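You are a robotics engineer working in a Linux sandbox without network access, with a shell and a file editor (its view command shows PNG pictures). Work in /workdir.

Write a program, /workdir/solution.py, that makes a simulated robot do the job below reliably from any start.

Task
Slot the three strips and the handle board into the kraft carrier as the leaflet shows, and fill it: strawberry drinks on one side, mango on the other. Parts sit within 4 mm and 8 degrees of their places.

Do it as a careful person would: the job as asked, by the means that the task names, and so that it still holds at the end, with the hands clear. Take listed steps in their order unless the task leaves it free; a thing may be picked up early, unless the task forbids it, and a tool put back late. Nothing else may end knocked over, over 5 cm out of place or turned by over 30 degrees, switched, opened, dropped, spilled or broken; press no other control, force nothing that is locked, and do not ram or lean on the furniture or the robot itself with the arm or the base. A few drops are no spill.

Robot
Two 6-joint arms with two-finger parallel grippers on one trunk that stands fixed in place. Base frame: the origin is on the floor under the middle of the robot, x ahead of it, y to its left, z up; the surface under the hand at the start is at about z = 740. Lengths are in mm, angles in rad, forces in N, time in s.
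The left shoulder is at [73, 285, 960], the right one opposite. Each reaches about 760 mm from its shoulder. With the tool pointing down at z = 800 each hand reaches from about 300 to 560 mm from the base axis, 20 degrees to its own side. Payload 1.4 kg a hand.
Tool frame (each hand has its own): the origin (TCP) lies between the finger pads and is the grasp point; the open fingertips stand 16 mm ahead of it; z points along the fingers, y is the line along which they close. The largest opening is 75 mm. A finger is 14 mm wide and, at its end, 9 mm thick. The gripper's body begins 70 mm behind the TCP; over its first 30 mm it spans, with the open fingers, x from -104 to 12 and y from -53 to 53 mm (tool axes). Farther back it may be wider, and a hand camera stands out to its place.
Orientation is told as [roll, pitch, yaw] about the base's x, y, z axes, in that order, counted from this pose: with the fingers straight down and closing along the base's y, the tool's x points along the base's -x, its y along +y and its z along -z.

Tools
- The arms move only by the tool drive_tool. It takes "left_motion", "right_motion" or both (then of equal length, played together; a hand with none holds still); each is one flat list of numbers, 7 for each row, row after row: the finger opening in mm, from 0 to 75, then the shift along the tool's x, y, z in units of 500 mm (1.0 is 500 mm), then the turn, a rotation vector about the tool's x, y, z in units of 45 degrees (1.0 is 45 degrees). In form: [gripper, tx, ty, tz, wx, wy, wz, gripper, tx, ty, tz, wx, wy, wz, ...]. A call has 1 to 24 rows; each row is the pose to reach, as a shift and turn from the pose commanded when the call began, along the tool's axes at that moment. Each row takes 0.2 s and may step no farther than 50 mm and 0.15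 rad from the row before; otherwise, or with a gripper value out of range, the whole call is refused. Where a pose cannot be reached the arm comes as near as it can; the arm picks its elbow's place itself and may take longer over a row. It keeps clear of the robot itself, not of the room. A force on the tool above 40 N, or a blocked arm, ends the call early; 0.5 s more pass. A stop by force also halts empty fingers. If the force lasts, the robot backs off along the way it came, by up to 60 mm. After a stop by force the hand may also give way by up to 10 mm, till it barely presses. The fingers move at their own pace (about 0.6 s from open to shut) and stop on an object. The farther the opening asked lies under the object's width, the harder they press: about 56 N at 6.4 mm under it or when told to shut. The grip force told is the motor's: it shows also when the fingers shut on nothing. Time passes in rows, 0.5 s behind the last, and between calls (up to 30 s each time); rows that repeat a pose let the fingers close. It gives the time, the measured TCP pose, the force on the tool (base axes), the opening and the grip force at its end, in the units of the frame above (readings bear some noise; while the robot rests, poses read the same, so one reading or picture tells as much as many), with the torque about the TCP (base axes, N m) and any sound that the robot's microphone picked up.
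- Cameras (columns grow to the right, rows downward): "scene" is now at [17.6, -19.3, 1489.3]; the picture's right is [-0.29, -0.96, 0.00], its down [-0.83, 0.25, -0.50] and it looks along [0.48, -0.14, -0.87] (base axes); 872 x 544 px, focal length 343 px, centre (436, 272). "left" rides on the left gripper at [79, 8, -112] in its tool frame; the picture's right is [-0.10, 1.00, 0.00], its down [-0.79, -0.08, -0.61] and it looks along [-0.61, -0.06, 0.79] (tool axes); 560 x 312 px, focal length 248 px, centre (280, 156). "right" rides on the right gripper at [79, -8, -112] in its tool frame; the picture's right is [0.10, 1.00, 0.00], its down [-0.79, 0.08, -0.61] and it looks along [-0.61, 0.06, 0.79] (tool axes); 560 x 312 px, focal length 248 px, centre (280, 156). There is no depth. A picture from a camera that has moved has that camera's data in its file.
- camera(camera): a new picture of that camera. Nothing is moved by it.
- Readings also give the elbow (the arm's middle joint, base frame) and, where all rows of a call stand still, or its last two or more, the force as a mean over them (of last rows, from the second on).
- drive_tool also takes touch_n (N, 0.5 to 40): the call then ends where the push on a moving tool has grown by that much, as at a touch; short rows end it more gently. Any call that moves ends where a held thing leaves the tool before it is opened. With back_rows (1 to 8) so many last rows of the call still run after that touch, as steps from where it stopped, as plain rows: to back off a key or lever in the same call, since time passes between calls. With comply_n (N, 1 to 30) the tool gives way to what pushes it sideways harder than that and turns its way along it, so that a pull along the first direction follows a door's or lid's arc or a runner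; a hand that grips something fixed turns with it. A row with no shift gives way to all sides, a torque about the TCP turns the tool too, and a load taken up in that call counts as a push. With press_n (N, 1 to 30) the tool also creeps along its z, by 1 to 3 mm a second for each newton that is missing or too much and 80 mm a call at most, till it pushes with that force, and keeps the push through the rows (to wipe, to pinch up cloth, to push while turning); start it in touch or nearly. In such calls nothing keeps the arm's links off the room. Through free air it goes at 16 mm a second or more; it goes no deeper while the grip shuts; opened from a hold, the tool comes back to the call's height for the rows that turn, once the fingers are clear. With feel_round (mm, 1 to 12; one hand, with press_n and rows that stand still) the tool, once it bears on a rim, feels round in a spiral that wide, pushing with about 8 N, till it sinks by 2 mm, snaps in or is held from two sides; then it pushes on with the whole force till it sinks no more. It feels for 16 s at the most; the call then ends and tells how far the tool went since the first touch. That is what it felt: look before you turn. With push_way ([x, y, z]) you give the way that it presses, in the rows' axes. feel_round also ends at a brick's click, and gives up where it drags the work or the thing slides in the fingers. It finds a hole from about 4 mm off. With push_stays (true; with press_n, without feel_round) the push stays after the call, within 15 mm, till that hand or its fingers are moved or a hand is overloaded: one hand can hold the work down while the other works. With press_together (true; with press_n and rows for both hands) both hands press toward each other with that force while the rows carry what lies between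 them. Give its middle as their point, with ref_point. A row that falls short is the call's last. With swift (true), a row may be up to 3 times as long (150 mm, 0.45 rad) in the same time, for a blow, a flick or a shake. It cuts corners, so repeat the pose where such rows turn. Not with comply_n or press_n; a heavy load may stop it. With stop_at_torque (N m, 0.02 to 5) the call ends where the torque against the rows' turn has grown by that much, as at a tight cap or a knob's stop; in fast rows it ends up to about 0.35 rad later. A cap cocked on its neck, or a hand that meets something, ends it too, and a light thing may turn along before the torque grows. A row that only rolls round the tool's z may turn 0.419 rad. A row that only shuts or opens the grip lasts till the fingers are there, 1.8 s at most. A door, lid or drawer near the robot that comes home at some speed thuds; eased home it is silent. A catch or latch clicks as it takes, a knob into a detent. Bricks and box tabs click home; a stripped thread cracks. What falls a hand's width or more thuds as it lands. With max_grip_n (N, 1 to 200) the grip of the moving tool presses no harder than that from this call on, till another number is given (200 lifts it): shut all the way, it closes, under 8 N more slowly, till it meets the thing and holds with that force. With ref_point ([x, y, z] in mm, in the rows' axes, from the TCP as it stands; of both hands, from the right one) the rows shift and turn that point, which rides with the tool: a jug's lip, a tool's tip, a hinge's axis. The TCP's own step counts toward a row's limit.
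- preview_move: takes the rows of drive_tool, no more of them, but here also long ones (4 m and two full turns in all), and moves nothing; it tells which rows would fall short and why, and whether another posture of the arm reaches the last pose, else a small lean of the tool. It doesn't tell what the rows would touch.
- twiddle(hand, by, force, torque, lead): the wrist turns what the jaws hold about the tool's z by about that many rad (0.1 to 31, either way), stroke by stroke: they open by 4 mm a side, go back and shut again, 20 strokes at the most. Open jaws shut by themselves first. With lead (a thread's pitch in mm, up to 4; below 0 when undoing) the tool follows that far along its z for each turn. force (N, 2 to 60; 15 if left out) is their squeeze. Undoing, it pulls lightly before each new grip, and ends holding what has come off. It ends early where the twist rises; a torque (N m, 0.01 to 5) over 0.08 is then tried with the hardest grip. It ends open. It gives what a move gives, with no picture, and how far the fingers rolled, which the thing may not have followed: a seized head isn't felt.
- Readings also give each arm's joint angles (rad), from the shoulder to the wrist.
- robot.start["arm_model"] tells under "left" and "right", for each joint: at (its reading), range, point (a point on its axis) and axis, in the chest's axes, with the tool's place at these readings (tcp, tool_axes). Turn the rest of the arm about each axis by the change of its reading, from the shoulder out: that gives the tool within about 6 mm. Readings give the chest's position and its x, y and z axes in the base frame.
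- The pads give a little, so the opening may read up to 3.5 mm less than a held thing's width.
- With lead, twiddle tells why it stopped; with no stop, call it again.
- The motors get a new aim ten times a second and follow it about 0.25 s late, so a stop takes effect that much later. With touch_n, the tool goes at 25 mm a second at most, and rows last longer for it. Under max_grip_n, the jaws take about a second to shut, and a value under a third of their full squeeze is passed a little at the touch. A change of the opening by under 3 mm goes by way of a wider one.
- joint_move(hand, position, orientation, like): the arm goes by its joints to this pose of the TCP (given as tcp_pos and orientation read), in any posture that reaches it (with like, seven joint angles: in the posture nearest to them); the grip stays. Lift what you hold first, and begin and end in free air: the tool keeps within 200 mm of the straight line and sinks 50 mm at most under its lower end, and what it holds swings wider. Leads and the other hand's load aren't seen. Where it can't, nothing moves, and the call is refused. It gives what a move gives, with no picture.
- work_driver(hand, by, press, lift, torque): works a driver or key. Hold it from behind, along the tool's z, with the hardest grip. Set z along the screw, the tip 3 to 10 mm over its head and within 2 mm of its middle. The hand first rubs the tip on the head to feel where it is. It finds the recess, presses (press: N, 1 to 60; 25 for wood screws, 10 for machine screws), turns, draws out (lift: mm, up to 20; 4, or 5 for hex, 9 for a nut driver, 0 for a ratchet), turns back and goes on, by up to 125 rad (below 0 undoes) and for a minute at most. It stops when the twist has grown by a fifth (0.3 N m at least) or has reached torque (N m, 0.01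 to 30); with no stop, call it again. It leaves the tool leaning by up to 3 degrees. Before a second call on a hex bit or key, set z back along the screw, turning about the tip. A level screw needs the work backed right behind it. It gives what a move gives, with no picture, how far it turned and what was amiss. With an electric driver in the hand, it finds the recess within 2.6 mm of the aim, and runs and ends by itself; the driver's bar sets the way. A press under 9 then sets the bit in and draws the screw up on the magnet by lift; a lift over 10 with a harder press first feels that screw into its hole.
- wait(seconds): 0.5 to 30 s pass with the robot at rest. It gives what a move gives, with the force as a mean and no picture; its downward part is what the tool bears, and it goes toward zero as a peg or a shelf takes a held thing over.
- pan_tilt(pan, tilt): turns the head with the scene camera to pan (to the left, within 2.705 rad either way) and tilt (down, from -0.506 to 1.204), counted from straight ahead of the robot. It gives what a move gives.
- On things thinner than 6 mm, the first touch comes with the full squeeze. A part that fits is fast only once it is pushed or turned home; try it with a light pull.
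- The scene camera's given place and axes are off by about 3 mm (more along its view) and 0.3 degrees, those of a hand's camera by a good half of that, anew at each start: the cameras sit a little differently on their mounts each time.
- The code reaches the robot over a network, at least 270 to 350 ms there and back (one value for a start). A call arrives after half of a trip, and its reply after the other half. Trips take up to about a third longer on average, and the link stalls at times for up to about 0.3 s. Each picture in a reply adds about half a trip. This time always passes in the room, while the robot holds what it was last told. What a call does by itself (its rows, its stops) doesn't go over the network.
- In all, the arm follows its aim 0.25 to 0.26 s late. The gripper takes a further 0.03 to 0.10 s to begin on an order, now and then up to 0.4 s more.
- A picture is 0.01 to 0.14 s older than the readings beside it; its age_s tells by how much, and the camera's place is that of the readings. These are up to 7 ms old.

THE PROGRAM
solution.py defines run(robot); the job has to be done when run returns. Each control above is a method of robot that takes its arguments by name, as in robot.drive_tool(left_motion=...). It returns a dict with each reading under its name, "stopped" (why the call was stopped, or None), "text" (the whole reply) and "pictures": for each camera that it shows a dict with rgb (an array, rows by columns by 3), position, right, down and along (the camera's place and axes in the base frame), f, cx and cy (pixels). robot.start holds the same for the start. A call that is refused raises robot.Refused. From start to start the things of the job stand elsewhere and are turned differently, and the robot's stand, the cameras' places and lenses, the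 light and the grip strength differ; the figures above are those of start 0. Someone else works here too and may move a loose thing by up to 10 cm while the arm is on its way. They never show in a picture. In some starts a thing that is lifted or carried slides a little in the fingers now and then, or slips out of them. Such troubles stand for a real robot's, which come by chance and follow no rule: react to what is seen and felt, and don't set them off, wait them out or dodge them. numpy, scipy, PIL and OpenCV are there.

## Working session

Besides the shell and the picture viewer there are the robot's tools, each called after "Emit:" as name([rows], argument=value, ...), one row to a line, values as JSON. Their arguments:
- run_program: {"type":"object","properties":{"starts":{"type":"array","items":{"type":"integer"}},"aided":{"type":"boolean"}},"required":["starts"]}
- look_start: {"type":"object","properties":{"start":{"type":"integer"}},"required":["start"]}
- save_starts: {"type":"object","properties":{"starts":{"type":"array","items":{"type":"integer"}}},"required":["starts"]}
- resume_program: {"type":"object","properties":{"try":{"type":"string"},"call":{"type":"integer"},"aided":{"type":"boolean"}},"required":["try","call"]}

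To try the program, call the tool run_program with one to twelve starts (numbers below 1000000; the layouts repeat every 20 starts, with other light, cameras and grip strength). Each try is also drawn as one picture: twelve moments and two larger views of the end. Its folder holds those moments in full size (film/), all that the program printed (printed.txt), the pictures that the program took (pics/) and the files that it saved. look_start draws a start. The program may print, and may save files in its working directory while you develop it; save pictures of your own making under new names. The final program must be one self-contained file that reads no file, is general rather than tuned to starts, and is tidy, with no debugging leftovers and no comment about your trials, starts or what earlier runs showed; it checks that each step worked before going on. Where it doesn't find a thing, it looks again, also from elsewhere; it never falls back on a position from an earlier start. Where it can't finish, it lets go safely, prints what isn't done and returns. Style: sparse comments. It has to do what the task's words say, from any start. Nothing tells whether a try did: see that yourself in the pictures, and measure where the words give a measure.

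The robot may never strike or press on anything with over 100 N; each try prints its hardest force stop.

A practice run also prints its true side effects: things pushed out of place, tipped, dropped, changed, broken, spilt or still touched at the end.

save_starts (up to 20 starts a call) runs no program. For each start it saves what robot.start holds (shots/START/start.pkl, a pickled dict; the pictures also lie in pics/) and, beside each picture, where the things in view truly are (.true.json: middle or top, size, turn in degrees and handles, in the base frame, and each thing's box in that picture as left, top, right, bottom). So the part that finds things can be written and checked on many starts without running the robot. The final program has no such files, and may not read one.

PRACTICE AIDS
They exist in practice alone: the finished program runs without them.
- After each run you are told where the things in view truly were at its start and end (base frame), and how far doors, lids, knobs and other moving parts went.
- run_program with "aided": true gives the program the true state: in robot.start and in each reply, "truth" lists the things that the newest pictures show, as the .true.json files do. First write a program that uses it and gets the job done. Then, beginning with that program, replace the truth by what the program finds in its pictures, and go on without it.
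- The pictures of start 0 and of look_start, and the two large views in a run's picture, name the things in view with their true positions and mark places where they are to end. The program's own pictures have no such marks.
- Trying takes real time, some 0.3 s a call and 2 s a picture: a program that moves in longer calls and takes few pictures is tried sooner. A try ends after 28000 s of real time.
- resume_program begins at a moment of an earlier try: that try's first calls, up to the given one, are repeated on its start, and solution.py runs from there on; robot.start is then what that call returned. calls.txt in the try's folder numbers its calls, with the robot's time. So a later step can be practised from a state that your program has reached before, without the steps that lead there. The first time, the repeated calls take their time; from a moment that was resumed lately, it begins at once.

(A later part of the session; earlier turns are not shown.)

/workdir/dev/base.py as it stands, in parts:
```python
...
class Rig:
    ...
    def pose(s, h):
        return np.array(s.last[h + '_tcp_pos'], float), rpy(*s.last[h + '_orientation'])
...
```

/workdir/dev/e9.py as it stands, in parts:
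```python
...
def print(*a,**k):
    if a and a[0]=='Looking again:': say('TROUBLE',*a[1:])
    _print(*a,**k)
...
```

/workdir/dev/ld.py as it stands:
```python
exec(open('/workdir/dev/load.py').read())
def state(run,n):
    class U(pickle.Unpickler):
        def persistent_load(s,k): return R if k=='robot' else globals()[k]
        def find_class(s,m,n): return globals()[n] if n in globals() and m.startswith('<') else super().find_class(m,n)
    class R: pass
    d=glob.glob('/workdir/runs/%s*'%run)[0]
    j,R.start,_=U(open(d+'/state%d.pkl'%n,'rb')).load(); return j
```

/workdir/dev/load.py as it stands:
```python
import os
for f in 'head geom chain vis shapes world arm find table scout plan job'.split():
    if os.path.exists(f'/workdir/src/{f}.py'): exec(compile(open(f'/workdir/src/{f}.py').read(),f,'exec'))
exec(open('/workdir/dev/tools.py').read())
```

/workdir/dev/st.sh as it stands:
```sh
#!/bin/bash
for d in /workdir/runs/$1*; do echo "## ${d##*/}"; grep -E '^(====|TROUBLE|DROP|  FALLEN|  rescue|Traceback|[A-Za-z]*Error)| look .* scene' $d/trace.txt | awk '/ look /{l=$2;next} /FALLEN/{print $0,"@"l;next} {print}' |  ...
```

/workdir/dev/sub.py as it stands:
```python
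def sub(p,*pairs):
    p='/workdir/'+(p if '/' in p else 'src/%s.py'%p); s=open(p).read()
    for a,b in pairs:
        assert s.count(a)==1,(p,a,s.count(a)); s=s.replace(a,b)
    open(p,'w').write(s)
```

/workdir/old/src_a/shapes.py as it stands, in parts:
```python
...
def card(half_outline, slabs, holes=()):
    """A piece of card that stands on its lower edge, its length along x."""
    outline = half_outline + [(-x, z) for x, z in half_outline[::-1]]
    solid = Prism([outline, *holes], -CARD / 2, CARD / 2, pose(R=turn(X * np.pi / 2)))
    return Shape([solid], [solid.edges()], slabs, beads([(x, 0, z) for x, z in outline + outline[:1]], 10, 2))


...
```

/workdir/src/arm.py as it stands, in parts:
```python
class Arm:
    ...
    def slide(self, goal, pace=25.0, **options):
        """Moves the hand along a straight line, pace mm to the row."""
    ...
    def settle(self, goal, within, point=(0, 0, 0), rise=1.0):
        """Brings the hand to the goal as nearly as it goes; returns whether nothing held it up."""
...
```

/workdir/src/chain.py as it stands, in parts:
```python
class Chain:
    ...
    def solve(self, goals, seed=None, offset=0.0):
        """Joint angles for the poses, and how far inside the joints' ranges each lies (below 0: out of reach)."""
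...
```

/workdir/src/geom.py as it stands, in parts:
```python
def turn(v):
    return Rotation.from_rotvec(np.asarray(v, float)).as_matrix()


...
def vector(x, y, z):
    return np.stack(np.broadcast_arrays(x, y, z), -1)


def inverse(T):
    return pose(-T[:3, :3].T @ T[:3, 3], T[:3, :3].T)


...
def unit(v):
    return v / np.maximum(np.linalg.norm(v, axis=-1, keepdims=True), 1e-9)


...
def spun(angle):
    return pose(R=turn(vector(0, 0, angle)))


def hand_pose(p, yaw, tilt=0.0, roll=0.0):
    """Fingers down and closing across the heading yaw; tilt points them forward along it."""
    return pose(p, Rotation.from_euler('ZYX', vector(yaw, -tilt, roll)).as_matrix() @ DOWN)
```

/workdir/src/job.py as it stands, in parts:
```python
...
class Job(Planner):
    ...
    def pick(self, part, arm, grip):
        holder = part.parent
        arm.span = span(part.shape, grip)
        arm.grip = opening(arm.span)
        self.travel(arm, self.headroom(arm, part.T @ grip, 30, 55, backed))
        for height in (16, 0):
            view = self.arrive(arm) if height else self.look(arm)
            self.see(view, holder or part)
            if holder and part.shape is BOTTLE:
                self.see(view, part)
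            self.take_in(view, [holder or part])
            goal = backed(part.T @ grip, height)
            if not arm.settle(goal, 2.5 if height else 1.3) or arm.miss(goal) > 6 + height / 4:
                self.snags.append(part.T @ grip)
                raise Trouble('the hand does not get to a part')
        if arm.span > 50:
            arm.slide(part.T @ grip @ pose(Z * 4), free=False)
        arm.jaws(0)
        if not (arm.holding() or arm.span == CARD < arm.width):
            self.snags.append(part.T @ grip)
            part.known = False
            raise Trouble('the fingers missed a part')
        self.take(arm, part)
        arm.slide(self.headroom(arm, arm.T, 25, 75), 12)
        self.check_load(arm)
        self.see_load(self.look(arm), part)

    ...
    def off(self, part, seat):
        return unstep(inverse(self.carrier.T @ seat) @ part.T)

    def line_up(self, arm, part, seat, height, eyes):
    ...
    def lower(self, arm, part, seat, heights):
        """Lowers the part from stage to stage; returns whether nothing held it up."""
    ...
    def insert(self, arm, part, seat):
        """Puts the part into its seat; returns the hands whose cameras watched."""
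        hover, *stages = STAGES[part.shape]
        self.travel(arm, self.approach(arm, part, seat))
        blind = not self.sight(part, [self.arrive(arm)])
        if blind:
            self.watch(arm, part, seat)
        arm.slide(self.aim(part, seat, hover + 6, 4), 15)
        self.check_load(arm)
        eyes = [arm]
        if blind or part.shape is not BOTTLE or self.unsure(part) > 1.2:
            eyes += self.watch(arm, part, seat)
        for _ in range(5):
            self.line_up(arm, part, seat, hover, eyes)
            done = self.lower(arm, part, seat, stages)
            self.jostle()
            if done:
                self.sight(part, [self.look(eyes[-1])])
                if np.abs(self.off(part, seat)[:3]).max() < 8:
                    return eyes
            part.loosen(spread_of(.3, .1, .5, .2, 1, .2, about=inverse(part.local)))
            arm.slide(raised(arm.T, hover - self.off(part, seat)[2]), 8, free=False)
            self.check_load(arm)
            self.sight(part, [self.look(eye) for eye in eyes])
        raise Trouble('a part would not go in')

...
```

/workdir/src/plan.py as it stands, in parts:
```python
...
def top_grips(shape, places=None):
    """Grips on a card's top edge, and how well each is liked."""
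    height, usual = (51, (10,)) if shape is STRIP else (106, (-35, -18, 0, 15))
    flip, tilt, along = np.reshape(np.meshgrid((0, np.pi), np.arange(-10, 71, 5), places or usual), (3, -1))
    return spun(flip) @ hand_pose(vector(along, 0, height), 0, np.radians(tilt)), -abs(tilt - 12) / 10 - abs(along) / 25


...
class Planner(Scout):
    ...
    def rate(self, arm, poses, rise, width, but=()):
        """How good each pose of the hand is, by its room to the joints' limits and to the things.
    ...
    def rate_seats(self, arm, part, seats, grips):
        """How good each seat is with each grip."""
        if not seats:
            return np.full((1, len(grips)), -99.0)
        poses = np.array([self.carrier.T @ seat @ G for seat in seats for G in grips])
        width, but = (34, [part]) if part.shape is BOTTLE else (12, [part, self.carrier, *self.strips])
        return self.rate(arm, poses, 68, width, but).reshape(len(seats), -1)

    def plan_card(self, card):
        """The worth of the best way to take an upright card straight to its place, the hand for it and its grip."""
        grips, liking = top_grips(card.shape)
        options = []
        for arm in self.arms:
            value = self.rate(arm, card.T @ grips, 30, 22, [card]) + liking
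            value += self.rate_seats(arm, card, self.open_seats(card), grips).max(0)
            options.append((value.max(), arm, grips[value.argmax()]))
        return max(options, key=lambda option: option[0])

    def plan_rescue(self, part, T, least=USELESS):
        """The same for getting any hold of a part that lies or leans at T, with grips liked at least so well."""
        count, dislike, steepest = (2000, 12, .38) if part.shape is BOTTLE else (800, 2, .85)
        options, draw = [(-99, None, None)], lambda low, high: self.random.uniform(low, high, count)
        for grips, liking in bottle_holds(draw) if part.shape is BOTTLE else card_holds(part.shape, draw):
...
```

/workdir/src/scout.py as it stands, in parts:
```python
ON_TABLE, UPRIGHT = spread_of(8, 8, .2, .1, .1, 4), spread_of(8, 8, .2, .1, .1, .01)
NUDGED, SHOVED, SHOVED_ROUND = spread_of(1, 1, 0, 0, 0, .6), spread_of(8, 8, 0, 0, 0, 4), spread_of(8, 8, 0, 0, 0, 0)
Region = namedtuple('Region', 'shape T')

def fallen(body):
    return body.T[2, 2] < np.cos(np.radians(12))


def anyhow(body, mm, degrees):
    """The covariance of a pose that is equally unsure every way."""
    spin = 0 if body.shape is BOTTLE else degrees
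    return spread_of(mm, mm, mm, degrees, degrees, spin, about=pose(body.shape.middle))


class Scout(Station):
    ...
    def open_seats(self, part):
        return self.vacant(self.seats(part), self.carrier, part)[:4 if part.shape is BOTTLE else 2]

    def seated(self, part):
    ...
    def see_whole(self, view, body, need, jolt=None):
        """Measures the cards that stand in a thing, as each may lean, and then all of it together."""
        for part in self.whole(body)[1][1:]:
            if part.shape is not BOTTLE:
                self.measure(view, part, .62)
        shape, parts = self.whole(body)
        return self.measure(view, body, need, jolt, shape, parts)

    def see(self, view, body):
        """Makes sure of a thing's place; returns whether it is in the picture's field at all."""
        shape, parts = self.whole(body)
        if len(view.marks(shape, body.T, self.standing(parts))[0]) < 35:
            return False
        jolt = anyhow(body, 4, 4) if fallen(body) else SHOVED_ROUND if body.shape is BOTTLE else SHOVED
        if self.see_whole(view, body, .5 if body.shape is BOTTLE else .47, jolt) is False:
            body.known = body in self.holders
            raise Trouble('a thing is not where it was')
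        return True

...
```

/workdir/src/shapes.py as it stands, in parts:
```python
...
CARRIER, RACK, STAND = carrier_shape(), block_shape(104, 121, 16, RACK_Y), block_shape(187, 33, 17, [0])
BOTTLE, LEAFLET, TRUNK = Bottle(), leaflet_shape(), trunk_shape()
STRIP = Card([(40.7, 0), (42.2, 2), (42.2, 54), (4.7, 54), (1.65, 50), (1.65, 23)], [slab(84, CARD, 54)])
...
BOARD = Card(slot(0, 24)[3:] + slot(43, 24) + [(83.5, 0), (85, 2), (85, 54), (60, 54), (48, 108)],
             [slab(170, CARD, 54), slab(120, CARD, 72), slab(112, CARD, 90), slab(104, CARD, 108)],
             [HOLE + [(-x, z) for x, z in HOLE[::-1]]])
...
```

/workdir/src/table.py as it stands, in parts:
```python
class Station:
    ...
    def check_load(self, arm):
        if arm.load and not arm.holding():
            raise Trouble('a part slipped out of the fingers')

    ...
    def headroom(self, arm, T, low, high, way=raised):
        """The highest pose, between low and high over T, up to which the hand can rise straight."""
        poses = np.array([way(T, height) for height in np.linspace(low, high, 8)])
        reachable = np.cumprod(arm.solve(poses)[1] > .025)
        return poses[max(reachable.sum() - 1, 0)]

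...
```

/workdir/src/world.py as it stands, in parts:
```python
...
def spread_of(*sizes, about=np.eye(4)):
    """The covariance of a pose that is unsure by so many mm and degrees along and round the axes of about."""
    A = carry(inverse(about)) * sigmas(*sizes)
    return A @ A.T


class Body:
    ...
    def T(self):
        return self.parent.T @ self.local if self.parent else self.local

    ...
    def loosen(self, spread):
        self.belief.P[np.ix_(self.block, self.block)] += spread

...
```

```bash
cd /workdir; python - <<'E'
exec(open('dev/sub.py').read())
sub('plan',
("""    return spun(flip) @ hand_pose(vector(along, 0, height), 0, np.radians(tilt)), -abs(tilt - 12) / 10 - abs(along) / 25
""","""    liking = -abs(tilt - 12) / 10 - np.maximum(tilt - 45, 0) / 5 - abs(along) / 25
    return spun(flip) @ hand_pose(vector(along, 0, height), 0, np.radians(tilt)), liking
"""),
('''        """The worth of the best way to take an upright card straight to its place, the hand for it and its grip."""
        grips, liking = top_grips(card.shape)
        options = []
        for arm in self.arms:
            value = self.rate(arm, card.T @ grips, 30, 22, [card]) + liking
            value += self.rate_seats(arm, card, self.open_seats(card), grips).max(0)
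            options.append((value.max(), arm, grips[value.argmax()]))
''','''        """The worth of the best way to take an upright card straight to its place, the hand for it and its grip.

        A card has play in its slot, so a hand that can hardly reach it may lean a little.
        """
        grips, liking = top_grips(card.shape)
        options, pinches = [], grips[:, :3, 3] + 8 * grips[:, :3, 2]
        for arm in self.arms:
            onward = liking + self.rate_seats(arm, card, self.open_seats(card), grips).max(0)
            for lean in (0, -4, 4, -8, 8):
                leant = pose(pinches, turn(X * np.radians(lean))) @ pose(-pinches) @ grips
                value = onward + self.rate(arm, card.T @ leant, 30, 22, [card]) - abs(lean) / 2
                options.append((value.max(), arm, leant[value.argmax()]))
'''))
sub('scout',
("""        jolt = anyhow(body, 4, 4) if fallen(body) else SHOVED_ROUND if body.shape is BOTTLE else SHOVED
        if self.see_whole(view, body, .5 if body.shape is BOTTLE else .47, jolt) is False:
            body.known = body in self.holders
""","""        jolt = anyhow(body, 4, 4) if fallen(body) else JOLTS.get(body.shape)
        if self.see_whole(view, body, .5 if body.shape is BOTTLE else .47, jolt) is False:
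            body.loosen(SHOVED)
            body.known = body in self.holders
"""),
("""NUDGED, SHOVED, SHOVED_ROUND = spread_of(1, 1, 0, 0, 0, .6), spread_of(8, 8, 0, 0, 0, 4), spread_of(8, 8, 0, 0, 0, 0)
""","""NUDGED, SHOVED = spread_of(1, 1, 0, 0, 0, .6), spread_of(8, 8, 0, 0, 0, 4)
JOLTS = {CARRIER: SHOVED, STRIP: SHOVED, BOARD: SHOVED, BOTTLE: spread_of(8, 8, 0, 0, 0, 0)}
"""))
sub('job',
("""        arm.slide(self.headroom(arm, arm.T, 25, 75), 12)
        self.check_load(arm)
""","""        above = self.headroom(arm, arm.T, 25, 75)
        if arm.slide(above, 12):
            arm.settle(above, 14)
        self.check_load(arm)
"""))
E
cat > tmp/d5.py <<'E'
exec(open('/workdir/dev/ld.py').read())
for run,n in (('041_start59',136),('041_start59',11),('041_start60',None),('041_start56',None),('039_start45',None)):
    d=glob.glob('/workdir/runs/%s*'%run)[0]
    if n is None:
        L=open(d+'/trace.txt').read().split('==== PICK board')[0]; n=int(L.split('CHECKPOINT ')[-1].split()[0])
    j=state(run,n); card=j.board if j.seated(j.strips[2]) else j.strips[2]; t=time.time()
    v,a,G=j.plan_card(card); T=card.T@G
    print(run,round(v,1),a.hand,G[:3,3],'z',T[:3,2],'y',T[:3,1],'q',a.solve(T)[0][0],'%.1fs'%(time.time()-t))
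E
python tmp/d5.py; awk '/TROUBLE/{exit} {a[NR]=$0} END{for(i=1;i<=NR;i++) if(a[i]~/==== INSERT/) k=i; for(i=k-16;i<=NR;i++) print a[i]}' runs/041_start54/trace.txt | grep -v -E "strip[012] |board " | cut -c1-120 | head -70
```

```text
041_start59 8.3 left [  0.    -0.79 105.94] z [ 0.07 -0.71 -0.7 ] y [1.   0.01 0.09] q [ 0.24  1.13  0.69  0.99  0.83 -1.23] 1.6s
041_start59 17.3 left [10.  0. 51.] z [-0.01 -0.26 -0.97] y [ 1.    0.   -0.01] q [ 0.36  0.98  1.1   0.97  1.32 -1.2 ] 1.0s
041_start60 13.7 left [  0.   0. 106.] z [-0.04 -0.71 -0.71] y [ 1.   -0.01 -0.06] q [ 0.27  1.04  0.86  1.03  0.8  -1.2 ] 1.9s
041_start56 15.9 left [  0.   0. 106.] z [-0.04 -0.5  -0.86] y [ 1.    0.   -0.05] q [ 0.14  0.97  0.91  1.23  1.04 -1.41] 1.9s
039_start45 13.2 left [  0.   0. 106.] z [-0.03 -0.77 -0.64] y [ 1.   -0.   -0.05] q [ 0.33  1.04  0.91  0.86  0.74 -1.07] 1.7s
     m2 ok 0.70/31 [0.02 0.04 0.07 | 0.0 -0.0 -0.0]
  slide right [ 259.5 -267.9  846.5] err [-0.4  1.2  0.1] 0.2° F [0.2, 0.2, 1.3] w 41.4
 look 92 right call 296
     s2 ok 0.70/74 0.70/75 [-0.80 -0.08 -0.22 | -0.0 0.1 0.0]
     carrier none 0.58/345 
  slide right [ 259.4 -267.9  830.5] err [-1.8  0.9 -0.5] 0.1° F [-1.0, -0.4, 0.9] w 41.4
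  slide right [ 259.4 -267.9  830.5] err [0.3 0.9 0.6] 0.1° F [-0.8, -0.4, -1.4] w 41.4
  jaws right 0 -> 23.3
  slide right [ 259.4 -267.1  905.8] err [ 2.  -0.1 -3.2] 0.2° F [-0.7, 0.9, -1.5] w 23.3
 look 93 right call 301
     s2 ok 0.70/51 0.73/53 0.69/52 [-0.27 0.72 -0.27 | -0.7 0.0 0.0]
CHECKPOINT 301 cpu 158
==== INSERT s2 right
 travel right [273.5 -80.2 948.2] yaw -1 tilt -14 miss 1.8
 look 94 right call 303
     locate ok 0.61/767 [0.08 0.23 0.10 | -0.2 -0.0 0.0]
     carrier ok 0.53/350 0.56/349 [0.75 -0.95 0.21 | -0.3 0.1 0.2]
     s2 ok 0.58/52 0.60/53 [-0.08 0.05 -0.10 | 0.0 0.1 0.0]
  slide right [279.3 -80.6 900.2] err [ 1.1 -0.2  1.3] 0.2° F [0.7, 1.3, -1.1] w 23.3
   unsure 0.94
  slide right [283.3 -80.6 894.2] err [-0.3 -1.3 -1.9] 0.5° F [-1.1, 0.3, -0.8] w 23.3
  slide right [283.3 -80.6 894.2] err [2.  1.2 1.2] 0.2° F [-0.9, -1.1, -2.7] w 23.3
  slide right [283.3 -80.6 894.2] err [-0.6 -1.2  0.3] 0.3° F [2.1, 0.8, -1.7] w 23.3
 look 95 right call 308
     carrier ok 0.53/392 0.54/390 [0.21 -0.69 0.85 | -0.3 0.1 0.1]
     s2 ok 0.60/52 0.69/55 0.64/54 [-0.41 -0.08 1.95 | 0.0 0.1 -0.0]
   off [-0.38 -1.11 59.97 | -0.0 -0.3 -0.0]
  slide right [284.1 -80.6 881.2] err [-0.1 -0.7  0.4] 0.2° F [-0.5, 0.3, 0.8] w 23.3
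   off [0.26 -0.96 48.42 | -0.2 -0.2 -0.0]
  slide right [284.  -80.6 871.2] err [-0.1 -0.6 -0.6] 0.2° F [-0.1, 0.5, 0.6] w 23.3
   off [0.25 -0.82 37.35 | -0.2 -0.1 -0.1]
  slide right [283.9 -80.6 853.2] err [-1.8 -0.8  7.1] 0.3° F [1.8, 0.2, 6.6] w 23.3
   off [-2.10 -1.15 27.09 | -0.1 0.2 -0.1]
  slide right [283.9 -80.6 853.2] err [-2.1 -0.8  7.3] 0.3° F [0.1, 0.9, 5.6] w 23.3
   off [-2.44 -1.25 27.29 | -0.1 0.3 -0.1]
   off [-2.44 -1.25 27.29 | -0.1 0.3 -0.1]
   off [-2.44 -1.25 27.29 | -0.1 0.3 -0.1]
  slide right [281.8 -81.4 892.2] err [-0.8 -0.7 -0. ] 0.4° F [0.0, 0.5, -0.5] w 23.3
 look 96 right call 314
     carrier ok 0.51/382 0.54/379 [-0.31 0.20 0.17 | 0.0 0.1 -0.2]
     s2 ok 0.66/53 0.67/54 [0.04 0.09 -0.18 | 0.0 0.1 0.0]
  slide right [283.  -80.8 892.4] err [-0.5  3.1  1.6] 0.5° F [0.8, 0.3, -1.3] w 23.3
  slide right [283.  -80.8 892.4] err [-1.2 -0.6  0.7] 0.2° F [-0.2, 0.2, -1.4] w 23.3
  slide right [283.  -80.8 892.4] err [-0.4 -0.5 -0.1] 0.2° F [0.6, 0.0, -1.0] w 23.3
 look 97 right call 318
     carrier ok 0.52/396 0.56/398 [0.06 -0.29 -0.27 | -0.1 0.1 -0.1]
     s2 ok 0.65/54 0.67/53 [-0.03 -0.00 -0.03 | -0.0 0.1 0.0]
   off [-0.08 -0.36 58.72 | -0.0 0.1 0.0]
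  slide right [283.  -81.  881.4] err [-1.2 -0.5  0.1] 0.3° F [0.0, -0.3, -0.7] w 23.3
   off [-1.36 -0.91 48.09 | -0.1 0.1 -0.2]
  slide right [282.9 -81.  871.4] err [-0.8 -1.2 -0.5] 0.2° F [0.8, 0.8, -0.6] w 23.3
   off [-0.38 -1.59 37.51 | -0.2 -0.1 0.1]
  slide right [282.8 -81.  853.4] err [-1.5 -0.7  7.7] 0.2° F [0.7, -0.1, 5.6] w 23.3
   off [-1.68 -1.15 27.73 | -0.1 0.2 0.0]
  slide right [282.8 -81.  853.4] err [-1.4 -0.9  7.5] 0.2° F [0.5, 1.2, 5.1] w 23.3
   off [-1.61 -1.30 27.54 | -0.1 0.2 0.1]
   off [-1.61 -1.30 27.54 | -0.1 0.2 0.1]
   off [-1.61 -1.30 27.54 | -0.1 0.2 0.1]
  slide right [281.4 -81.9 892.4] err [ 0.2 -0.4 -3. ] 0.5° F [1.4, 0.4, -1.4] w 23.3
 look 98 right call 324
     carrier ok 0.51/384 0.55/383 [-0.12 -0.28 0.28 | -0.0 0.1 0.1]
     s2 ok 0.67/54 0.69/54 [-0.01 0.07 -0.11 | 0.1 0.1 0.0]
  slide right [282.7 -81.3 892.5] err [-0.2  0.3  0.2] 0.3° F [1.6, -0.2, -1.4] w 23.3
 look 99 right call 326
     carrier ok 0.52/396 0.56/402 [-0.05 -0.14 -0.07 | -0.0 0.1 -0.1]
     s2 ok 0.64/54 0.66/53 [-0.02 -0.00 -0.03 | -0.0 0.0 -0.0]
   off [-0.47 0.11 58.63 | -0.2 0.2 0.2]
  slide right [282.7 -81.5 881.6] err [-0.6 -0.2 -1.4] 0.2° F [-0.1, 0.5, 0.6] w 23.3
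   off [-0.63 -0.49 46.59 | -0.1 0.1 -0.0]
  slide right [282.6 -81.5 871.6] err [-0.1 -0.9 -0.8] 0.3° F [0.9, 0.0, 0.6] w 23.3
```

```bash
cd /workdir; cat > dev/stalls.py <<'E'
import glob,re,sys
for d in sorted(sum([glob.glob('/workdir/runs/%s*'%a) for a in sys.argv[1:]],[])):
    out=[]
    for blk in open(d+'/trace.txt').read().split('==== INSERT ')[1:]:
        blk=blk.split('====')[0].split('CHECKPOINT')[0]; offs=[list(map(float,m)) for m in re.findall(r'off \[(\S+) (\S+) (\S+) \|',blk)]
        st=[a for a,b in zip(offs,offs[1:]) if b[2]>a[2]+8]
        if st: out.append(blk.split()[0]+' '+' '.join('(%.1f,%.1f,%.0f)'%tuple(a) for a in st))
    if out: print(d[-11:],' ; '.join(out))
E
python dev/stalls.py 035 037 038 039 040 041
```

```text
035_start38 strip1 (1.1,-1.7,44)
035_start39 strip2 (2.5,-3.3,16)
039_start44 s3 (1.4,-0.4,41)
040_start49 strip2 (1.6,-0.9,16) (0.6,-0.6,35)
041_start53 m3 (1.1,0.1,52)
041_start54 s2 (-2.4,-1.2,27) (-1.6,-1.3,28) (-2.2,-0.9,27) (-2.1,-2.4,28)
041_start57 board (1.9,-1.0,23) ; m3 (-0.9,0.2,42)
```

```bash
cd /workdir; python - <<'E'
exec(open('dev/sub.py').read())
sub('job',
("""        eyes = [arm]
        if blind""","""        eyes, target = [arm], seat
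        if blind"""),
("""            self.line_up(arm, part, seat, hover, eyes)
            done = self.lower(arm, part, seat, stages)
""","""            self.line_up(arm, part, target, hover, eyes)
            done = self.lower(arm, part, target, stages)
"""),
("""            part.loosen(spread_of(.3, .1, .5, .2, 1, .2, about=inverse(part.local)))
""","""            if part.shape is BOTTLE:  # its label may catch on the side that it is pressed against
                target = seat @ pose(np.r_[self.random.normal(-1.2 * unit(self.off(part, seat)[:2]), .4), 0])
            part.loosen(spread_of(.3, .1, .5, .2, 1, .2, about=inverse(part.local)))
"""))
E
dev/mk
```

```text
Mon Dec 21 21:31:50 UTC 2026
```

Emit:
run_program(starts=[59,79], aided=true)

```text
start 59: the program ran to its end; ended at 747 s after 372 calls; force stops 0; side effects: none; picture: runs/042_start59/film.png
truly, at the start (base frame, mm): kraft drinks carrier middle [430.0, -55.0, 765.0], turned -92.0 degrees; cross strip middle [420.0, 135.0, 771.0], turned -90.0 degrees; cross strip middle [465.0, 135.0, 771.0], turned -90.0 degrees; cross strip middle [510.0, 135.0, 771.0], turned -90.0 degrees; handle board middle [587.0, 80.0, 798.0], turned -90.0 degrees; strawberry drink middle [459.0, -197.0, 782.0], turned -168.0 degrees; strawberry drink middle [466.0, -267.0, 782.0], turned -100.0 degrees; strawberry drink middle [405.0, -311.0, 782.0], turned 107.0 degrees; strawberry drink middle [567.0, -299.0, 782.0], turned -126.0 degrees; mango drink middle [549.0, -224.0, 782.0], turned -118.0 degrees; mango drink middle [569.0, -121.0, 782.0], turned 133.0 degrees; mango drink middle [589.0, -40.0, 782.0], turned -87.0 degrees; mango drink middle [534.0, -50.0, 782.0], turned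 179.0 degrees; double-sided tape roll middle [445.0, -425.0, 752.0], turned -90.0 degrees; narrow hub middle [565.0, -450.0, 793.0], turned -90.0 degrees; leaflet middle [721.0, -50.0, 873.0], turned -90.0 degrees
truly, at the end (base frame, mm): kraft drinks carrier middle [429.0, -55.0, 765.0], turned -92.0 degrees; cross strip middle [431.0, -12.0, 771.0], turned -2.0 degrees; cross strip middle [430.0, -55.0, 771.0], turned -2.0 degrees; cross strip middle [428.0, -99.0, 771.0], turned -2.0 degrees; handle board middle [430.0, -55.0, 798.0], turned -92.0 degrees; strawberry drink middle [408.0, -76.0, 786.0], turned 166.0 degrees; strawberry drink middle [408.0, -34.0, 786.0], turned -101.0 degrees; strawberry drink middle [408.0, 9.0, 786.0], turned 81.0 degrees; strawberry drink middle [407.0, -119.0, 786.0], turned -89.0 degrees; mango drink middle [451.0, -35.0, 786.0], turned -129.0 degrees; mango drink middle [449.0, -121.0, 786.0], turned 77.0 degrees; mango drink middle [454.0, 10.0, 786.0], turned -86.0 degrees; mango drink middle [451.0, -76.0, 786.0], turned 149.0 degrees; double-sided tape roll middle [445.0, -425.0, 752.0], turned -90.0 degrees; tape dispenser middle [474.0, -590.0, 785.0], turned -90.0 degrees; narrow hub middle [565.0, -450.0, 793.0], turned -90.0 degrees
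truly, parts that move: light switch rocker turns from -7 (shut) to 7 (open) degrees: 7 at the start, 7 to 7 on the way, 7 at the end
The carrier is built and filled.
seated 12 cpu 209

start 79: the program ran to its end; ended at 956 s after 446 calls; force stops 0; side effects: none; picture: runs/042_start79/film.png
truly, at the start (base frame, mm): kraft drinks carrier middle [430.0, -55.0, 765.0], turned -92.0 degrees; cross strip middle [420.0, 135.0, 771.0], turned -90.0 degrees; cross strip middle [465.0, 135.0, 771.0], turned -90.0 degrees; cross strip middle [510.0, 135.0, 771.0], turned -90.0 degrees; handle board middle [587.0, 80.0, 798.0], turned -90.0 degrees; strawberry drink middle [459.0, -197.0, 782.0], turned -168.0 degrees; strawberry drink middle [466.0, -267.0, 782.0], turned -100.0 degrees; strawberry drink middle [405.0, -311.0, 782.0], turned 107.0 degrees; strawberry drink middle [567.0, -299.0, 782.0], turned -126.0 degrees; mango drink middle [549.0, -224.0, 782.0], turned -118.0 degrees; mango drink middle [569.0, -121.0, 782.0], turned 133.0 degrees; mango drink middle [589.0, -40.0, 782.0], turned -87.0 degrees; mango drink middle [534.0, -50.0, 782.0], turned 179.0 degrees; double-sided tape roll middle [445.0, -425.0, 752.0], turned -90.0 degrees; narrow hub middle [565.0, -450.0, 793.0], turned -90.0 degrees; tape dispenser middle [474.0, -590.0, 785.0], turned -90.0 degrees
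truly, at the end (base frame, mm): kraft drinks carrier middle [430.0, -53.0, 765.0], turned -92.0 degrees; cross strip middle [431.0, -9.0, 771.0], turned -2.0 degrees; cross strip middle [429.0, -52.0, 771.0], turned -2.0 degrees; cross strip middle [428.0, -96.0, 771.0], turned -2.0 degrees; handle board middle [430.0, -53.0, 798.0], turned -92.0 degrees; strawberry drink middle [409.0, -30.0, 786.0], turned -174.0 degrees; strawberry drink middle [410.0, 14.0, 786.0], turned -136.0 degrees; strawberry drink middle [405.0, -118.0, 786.0], turned 142.0 degrees; strawberry drink middle [407.0, -73.0, 786.0], turned -128.0 degrees; mango drink middle [451.0, -32.0, 786.0], turned -129.0 degrees; mango drink middle [447.0, -118.0, 786.0], turned 73.0 degrees; mango drink middle [454.0, 10.0, 786.0], turned -150.0 degrees; mango drink middle [452.0, -76.0, 786.0], turned 44.0 degrees; double-sided tape roll middle [445.0, -425.0, 752.0], turned -90.0 degrees; tape dispenser middle [474.0, -590.0, 785.0], turned -90.0 degrees; narrow hub middle [565.0, -450.0, 793.0], turned -90.0 degrees
truly, parts that move: light switch rocker turns from -7 (shut) to 7 (open) degrees: 7 at the start, 7 to 7 on the way, 7 at the end
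Looking again: the hand does not get to a part
call 362 stopped: stopped in row 8 (right hand): the held thing left the tool; the commanded pose is now the measured one
Looking again: a part slipped out of the fingers
call 379 stopped: stopped in row 8 (right hand): the held thing left the tool; the commanded pose is now the measured one
Looking again: a part slipped out of the fingers
call 380 stopped: stopped in row 1 (right hand): the held thing left the tool; the commanded pose is now the measured one
The carrier is built and filled.
seated 12 cpu 249
```

```bash
cd /workdir && ls && ./dev/st.sh 042 && wc -l src/*.py
```

```text
__pycache__
dev
mk.sh
old
pics
runs
shots
solution.py
src
start0
tmp
## 042_start59
PICK strip0 l; INSERT strip0 l; PICK strip1 l; INSERT strip1 l; PICK strip2 l; INSERT strip2 l; PICK board l; INSERT board l; PICK s3 r; INSERT s3 r; PICK s0 r; INSERT s0 r; PICK s1 r; INSERT s1 r; PICK s2 r; INSERT s2 r; PICK m2 r; INSERT m2 r; PICK m1 r; INSERT m1 r; PICK m3 r; INSERT m3 r; PICK m0 r; INSERT m0 r; 
## 042_start79
PICK strip0 l; INSERT strip0 l; PICK strip1 l; INSERT strip1 l; PICK strip2 l; INSERT strip2 l; PICK board l; INSERT board l; PICK s0 r; INSERT s0 r; PICK s2 r; INSERT s2 r; PICK s1 r; INSERT s1 r; PICK s3 r; INSERT s3 r; PICK m1 r; INSERT m1 r; PICK m3 r; TROUBLE the hand does not get to a part
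PICK m3 l; INSERT m3 l; PICK m2 r; INSERT m2 r; PICK m0 r; TROUBLE a part slipped out of the fingers
PICK m0 r; TROUBLE a part slipped out of the fingers
PICK m0 r; ASIDE m0 right
PICK m0 r; INSERT m0 r; 
   176 src/arm.py
    56 src/chain.py
   342 src/find.py
    63 src/geom.py
    28 src/head.py
   321 src/job.py
   262 src/plan.py
   233 src/scout.py
   202 src/shapes.py
   238 src/table.py
   255 src/vis.py
    84 src/world.py
  2260 total
```

```bash
cd /workdir && ls runs | tail -8; ls runs/042_start79; grep -n "does not get" -B25 -A12 runs/042_start79/trace.txt | cut -c1-220 | head -120
```

```text
041_start55
041_start56
041_start57
041_start58
041_start59
041_start60
042_start59
042_start79
calls.txt
film
film.png
joints.pkl
pics
pics.pkl
printed.txt
solution.py
state0.pkl
state11.pkl
state111.pkl
state123.pkl
state146.pkl
state154.pkl
state169.pkl
state177.pkl
state193.pkl
state20.pkl
state201.pkl
state219.pkl
state228.pkl
state242.pkl
state253.pkl
state271.pkl
state280.pkl
state285.pkl
state296.pkl
state322.pkl
state334.pkl
state354.pkl
state362.pkl
state370.pkl
state379.pkl
state391.pkl
state400.pkl
state410.pkl
state418.pkl
state437.pkl
state44.pkl
state444.pkl
state52.pkl
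state82.pkl
state90.pkl
trace.txt
789- look 86 left call 271
790-     strip0 ok 0.63/21 [0.12 0.31 0.01 | 0.2 -0.0 -0.0]
791-     strip1 ok 0.66/12 [0.02 -0.17 0.01 | 0.2 0.0 0.1]
792-     strip2 none 0.52/8 
793-     board ok 0.76/89 [-0.13 -0.30 0.01 | -0.1 -0.0 -0.5]
794-     carrier ok 0.68/436 0.69/436 [0.33 0.35 -0.04 | 0.0 -0.0 0.4]
795-     m1 ok 0.94/21 [-0.49 -0.67 -0.10 | 0.5 -0.4 -0.0]
796-CHECKPOINT 271 cpu 148
797-==== PICK m3 right span 24.8 at [-5.2 -4.6 89.8] z [ 0.4  0.4 -0.8] y [-0.7  0.7 -0. ]
798- travel left [235. 410. 985.] yaw 23 tilt 6 miss 2.1
799- travel right [591.9 -34.4 884.7] yaw 42 tilt 35 miss 2.8
800- look 87 right call 274
801-     locate ok 0.71/157 [0.13 -0.05 0.01 | 0.0 0.0 0.0]
802-     m3 ok 0.85/48 0.85/48 [-0.22 -0.20 -0.21 | 0.0 0.1 -0.0]
803-     rack ok 0.77/47 [0.53 -0.68 0.01 | -0.0 -0.0 0.1]
804-     stand ok 0.76/52 [-0.12 0.50 0.10 | 0.0 0.1 -0.1]
805-  slide right [591.9 -34.4 845.7] err [-1.5 -1.  -0.4] 0.1° F [-1.8, -1.4, 1.4] w 42.3
806- look 88 right call 276
807-     m3 ok 0.83/74 0.82/75 [-0.64 0.96 0.36 | 0.1 0.1 0.1]
808-     rack ok 0.67/56 [0.50 -0.53 -0.30 | 0.0 -0.0 0.1]
809-     stand ok 0.72/40 [-0.03 0.37 0.19 | 0.0 0.1 -0.1]
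810-  slide right [591.9 -34.4 829.7] err [-1.4 -2.  -4.8] 1.2° F [-1.7, -0.9, -0.1] w 42.3
811-  slide right [591.9 -34.4 829.7] err [1.5 0.7 0.5] 0.6° F [4.0, 1.4, -0.7] w 42.3
812-  slide right [591.9 -34.4 829.7] err [3.4 0.3 8.7] 1.2° F [2.3, 1.1, 0.2] w 42.3
813-  slide right [591.9 -34.4 829.7] err [2.2 0.9 7.5] 0.9° F [0.7, 0.0, 0.5] w 42.3
814:TROUBLE the hand does not get to a part
815-CHECKPOINT 280 cpu 151
816-  jaws left 14.0 -> 13.9
817-  jaws right 41.8 -> 42.3
818-  slide right [593.7 -33.6 906.7] err [-2.7 -0.8 -6. ] 0.6° F [-3.3, -2.8, -0.3] w 42.3
819- travel right [ 235. -410.  985.] yaw -23 tilt 6 miss 3.3
820- look 89 scene call 285
821-     carrier ok 0.78/301 [-0.01 0.18 0.19 | 0.0 0.0 0.3]
822-     rack ok 0.80/40 [0.21 0.01 -0.13 | -0.0 -0.0 -0.0]
823-     stand ok 0.90/34 [-1.48 0.20 0.07 | 0.0 0.0 0.1]
824-     m0 ok 0.82/46 [-0.04 -0.00 -0.01 | -0.0 0.0 0.0]
825-     m2 ok 0.78/44 [0.02 -0.01 0.02 | -0.0 -0.0 -0.0]
826-     m3 ok 0.81/38 [0.01 -0.04 -0.04 | -0.0 -0.0 -0.0]
```

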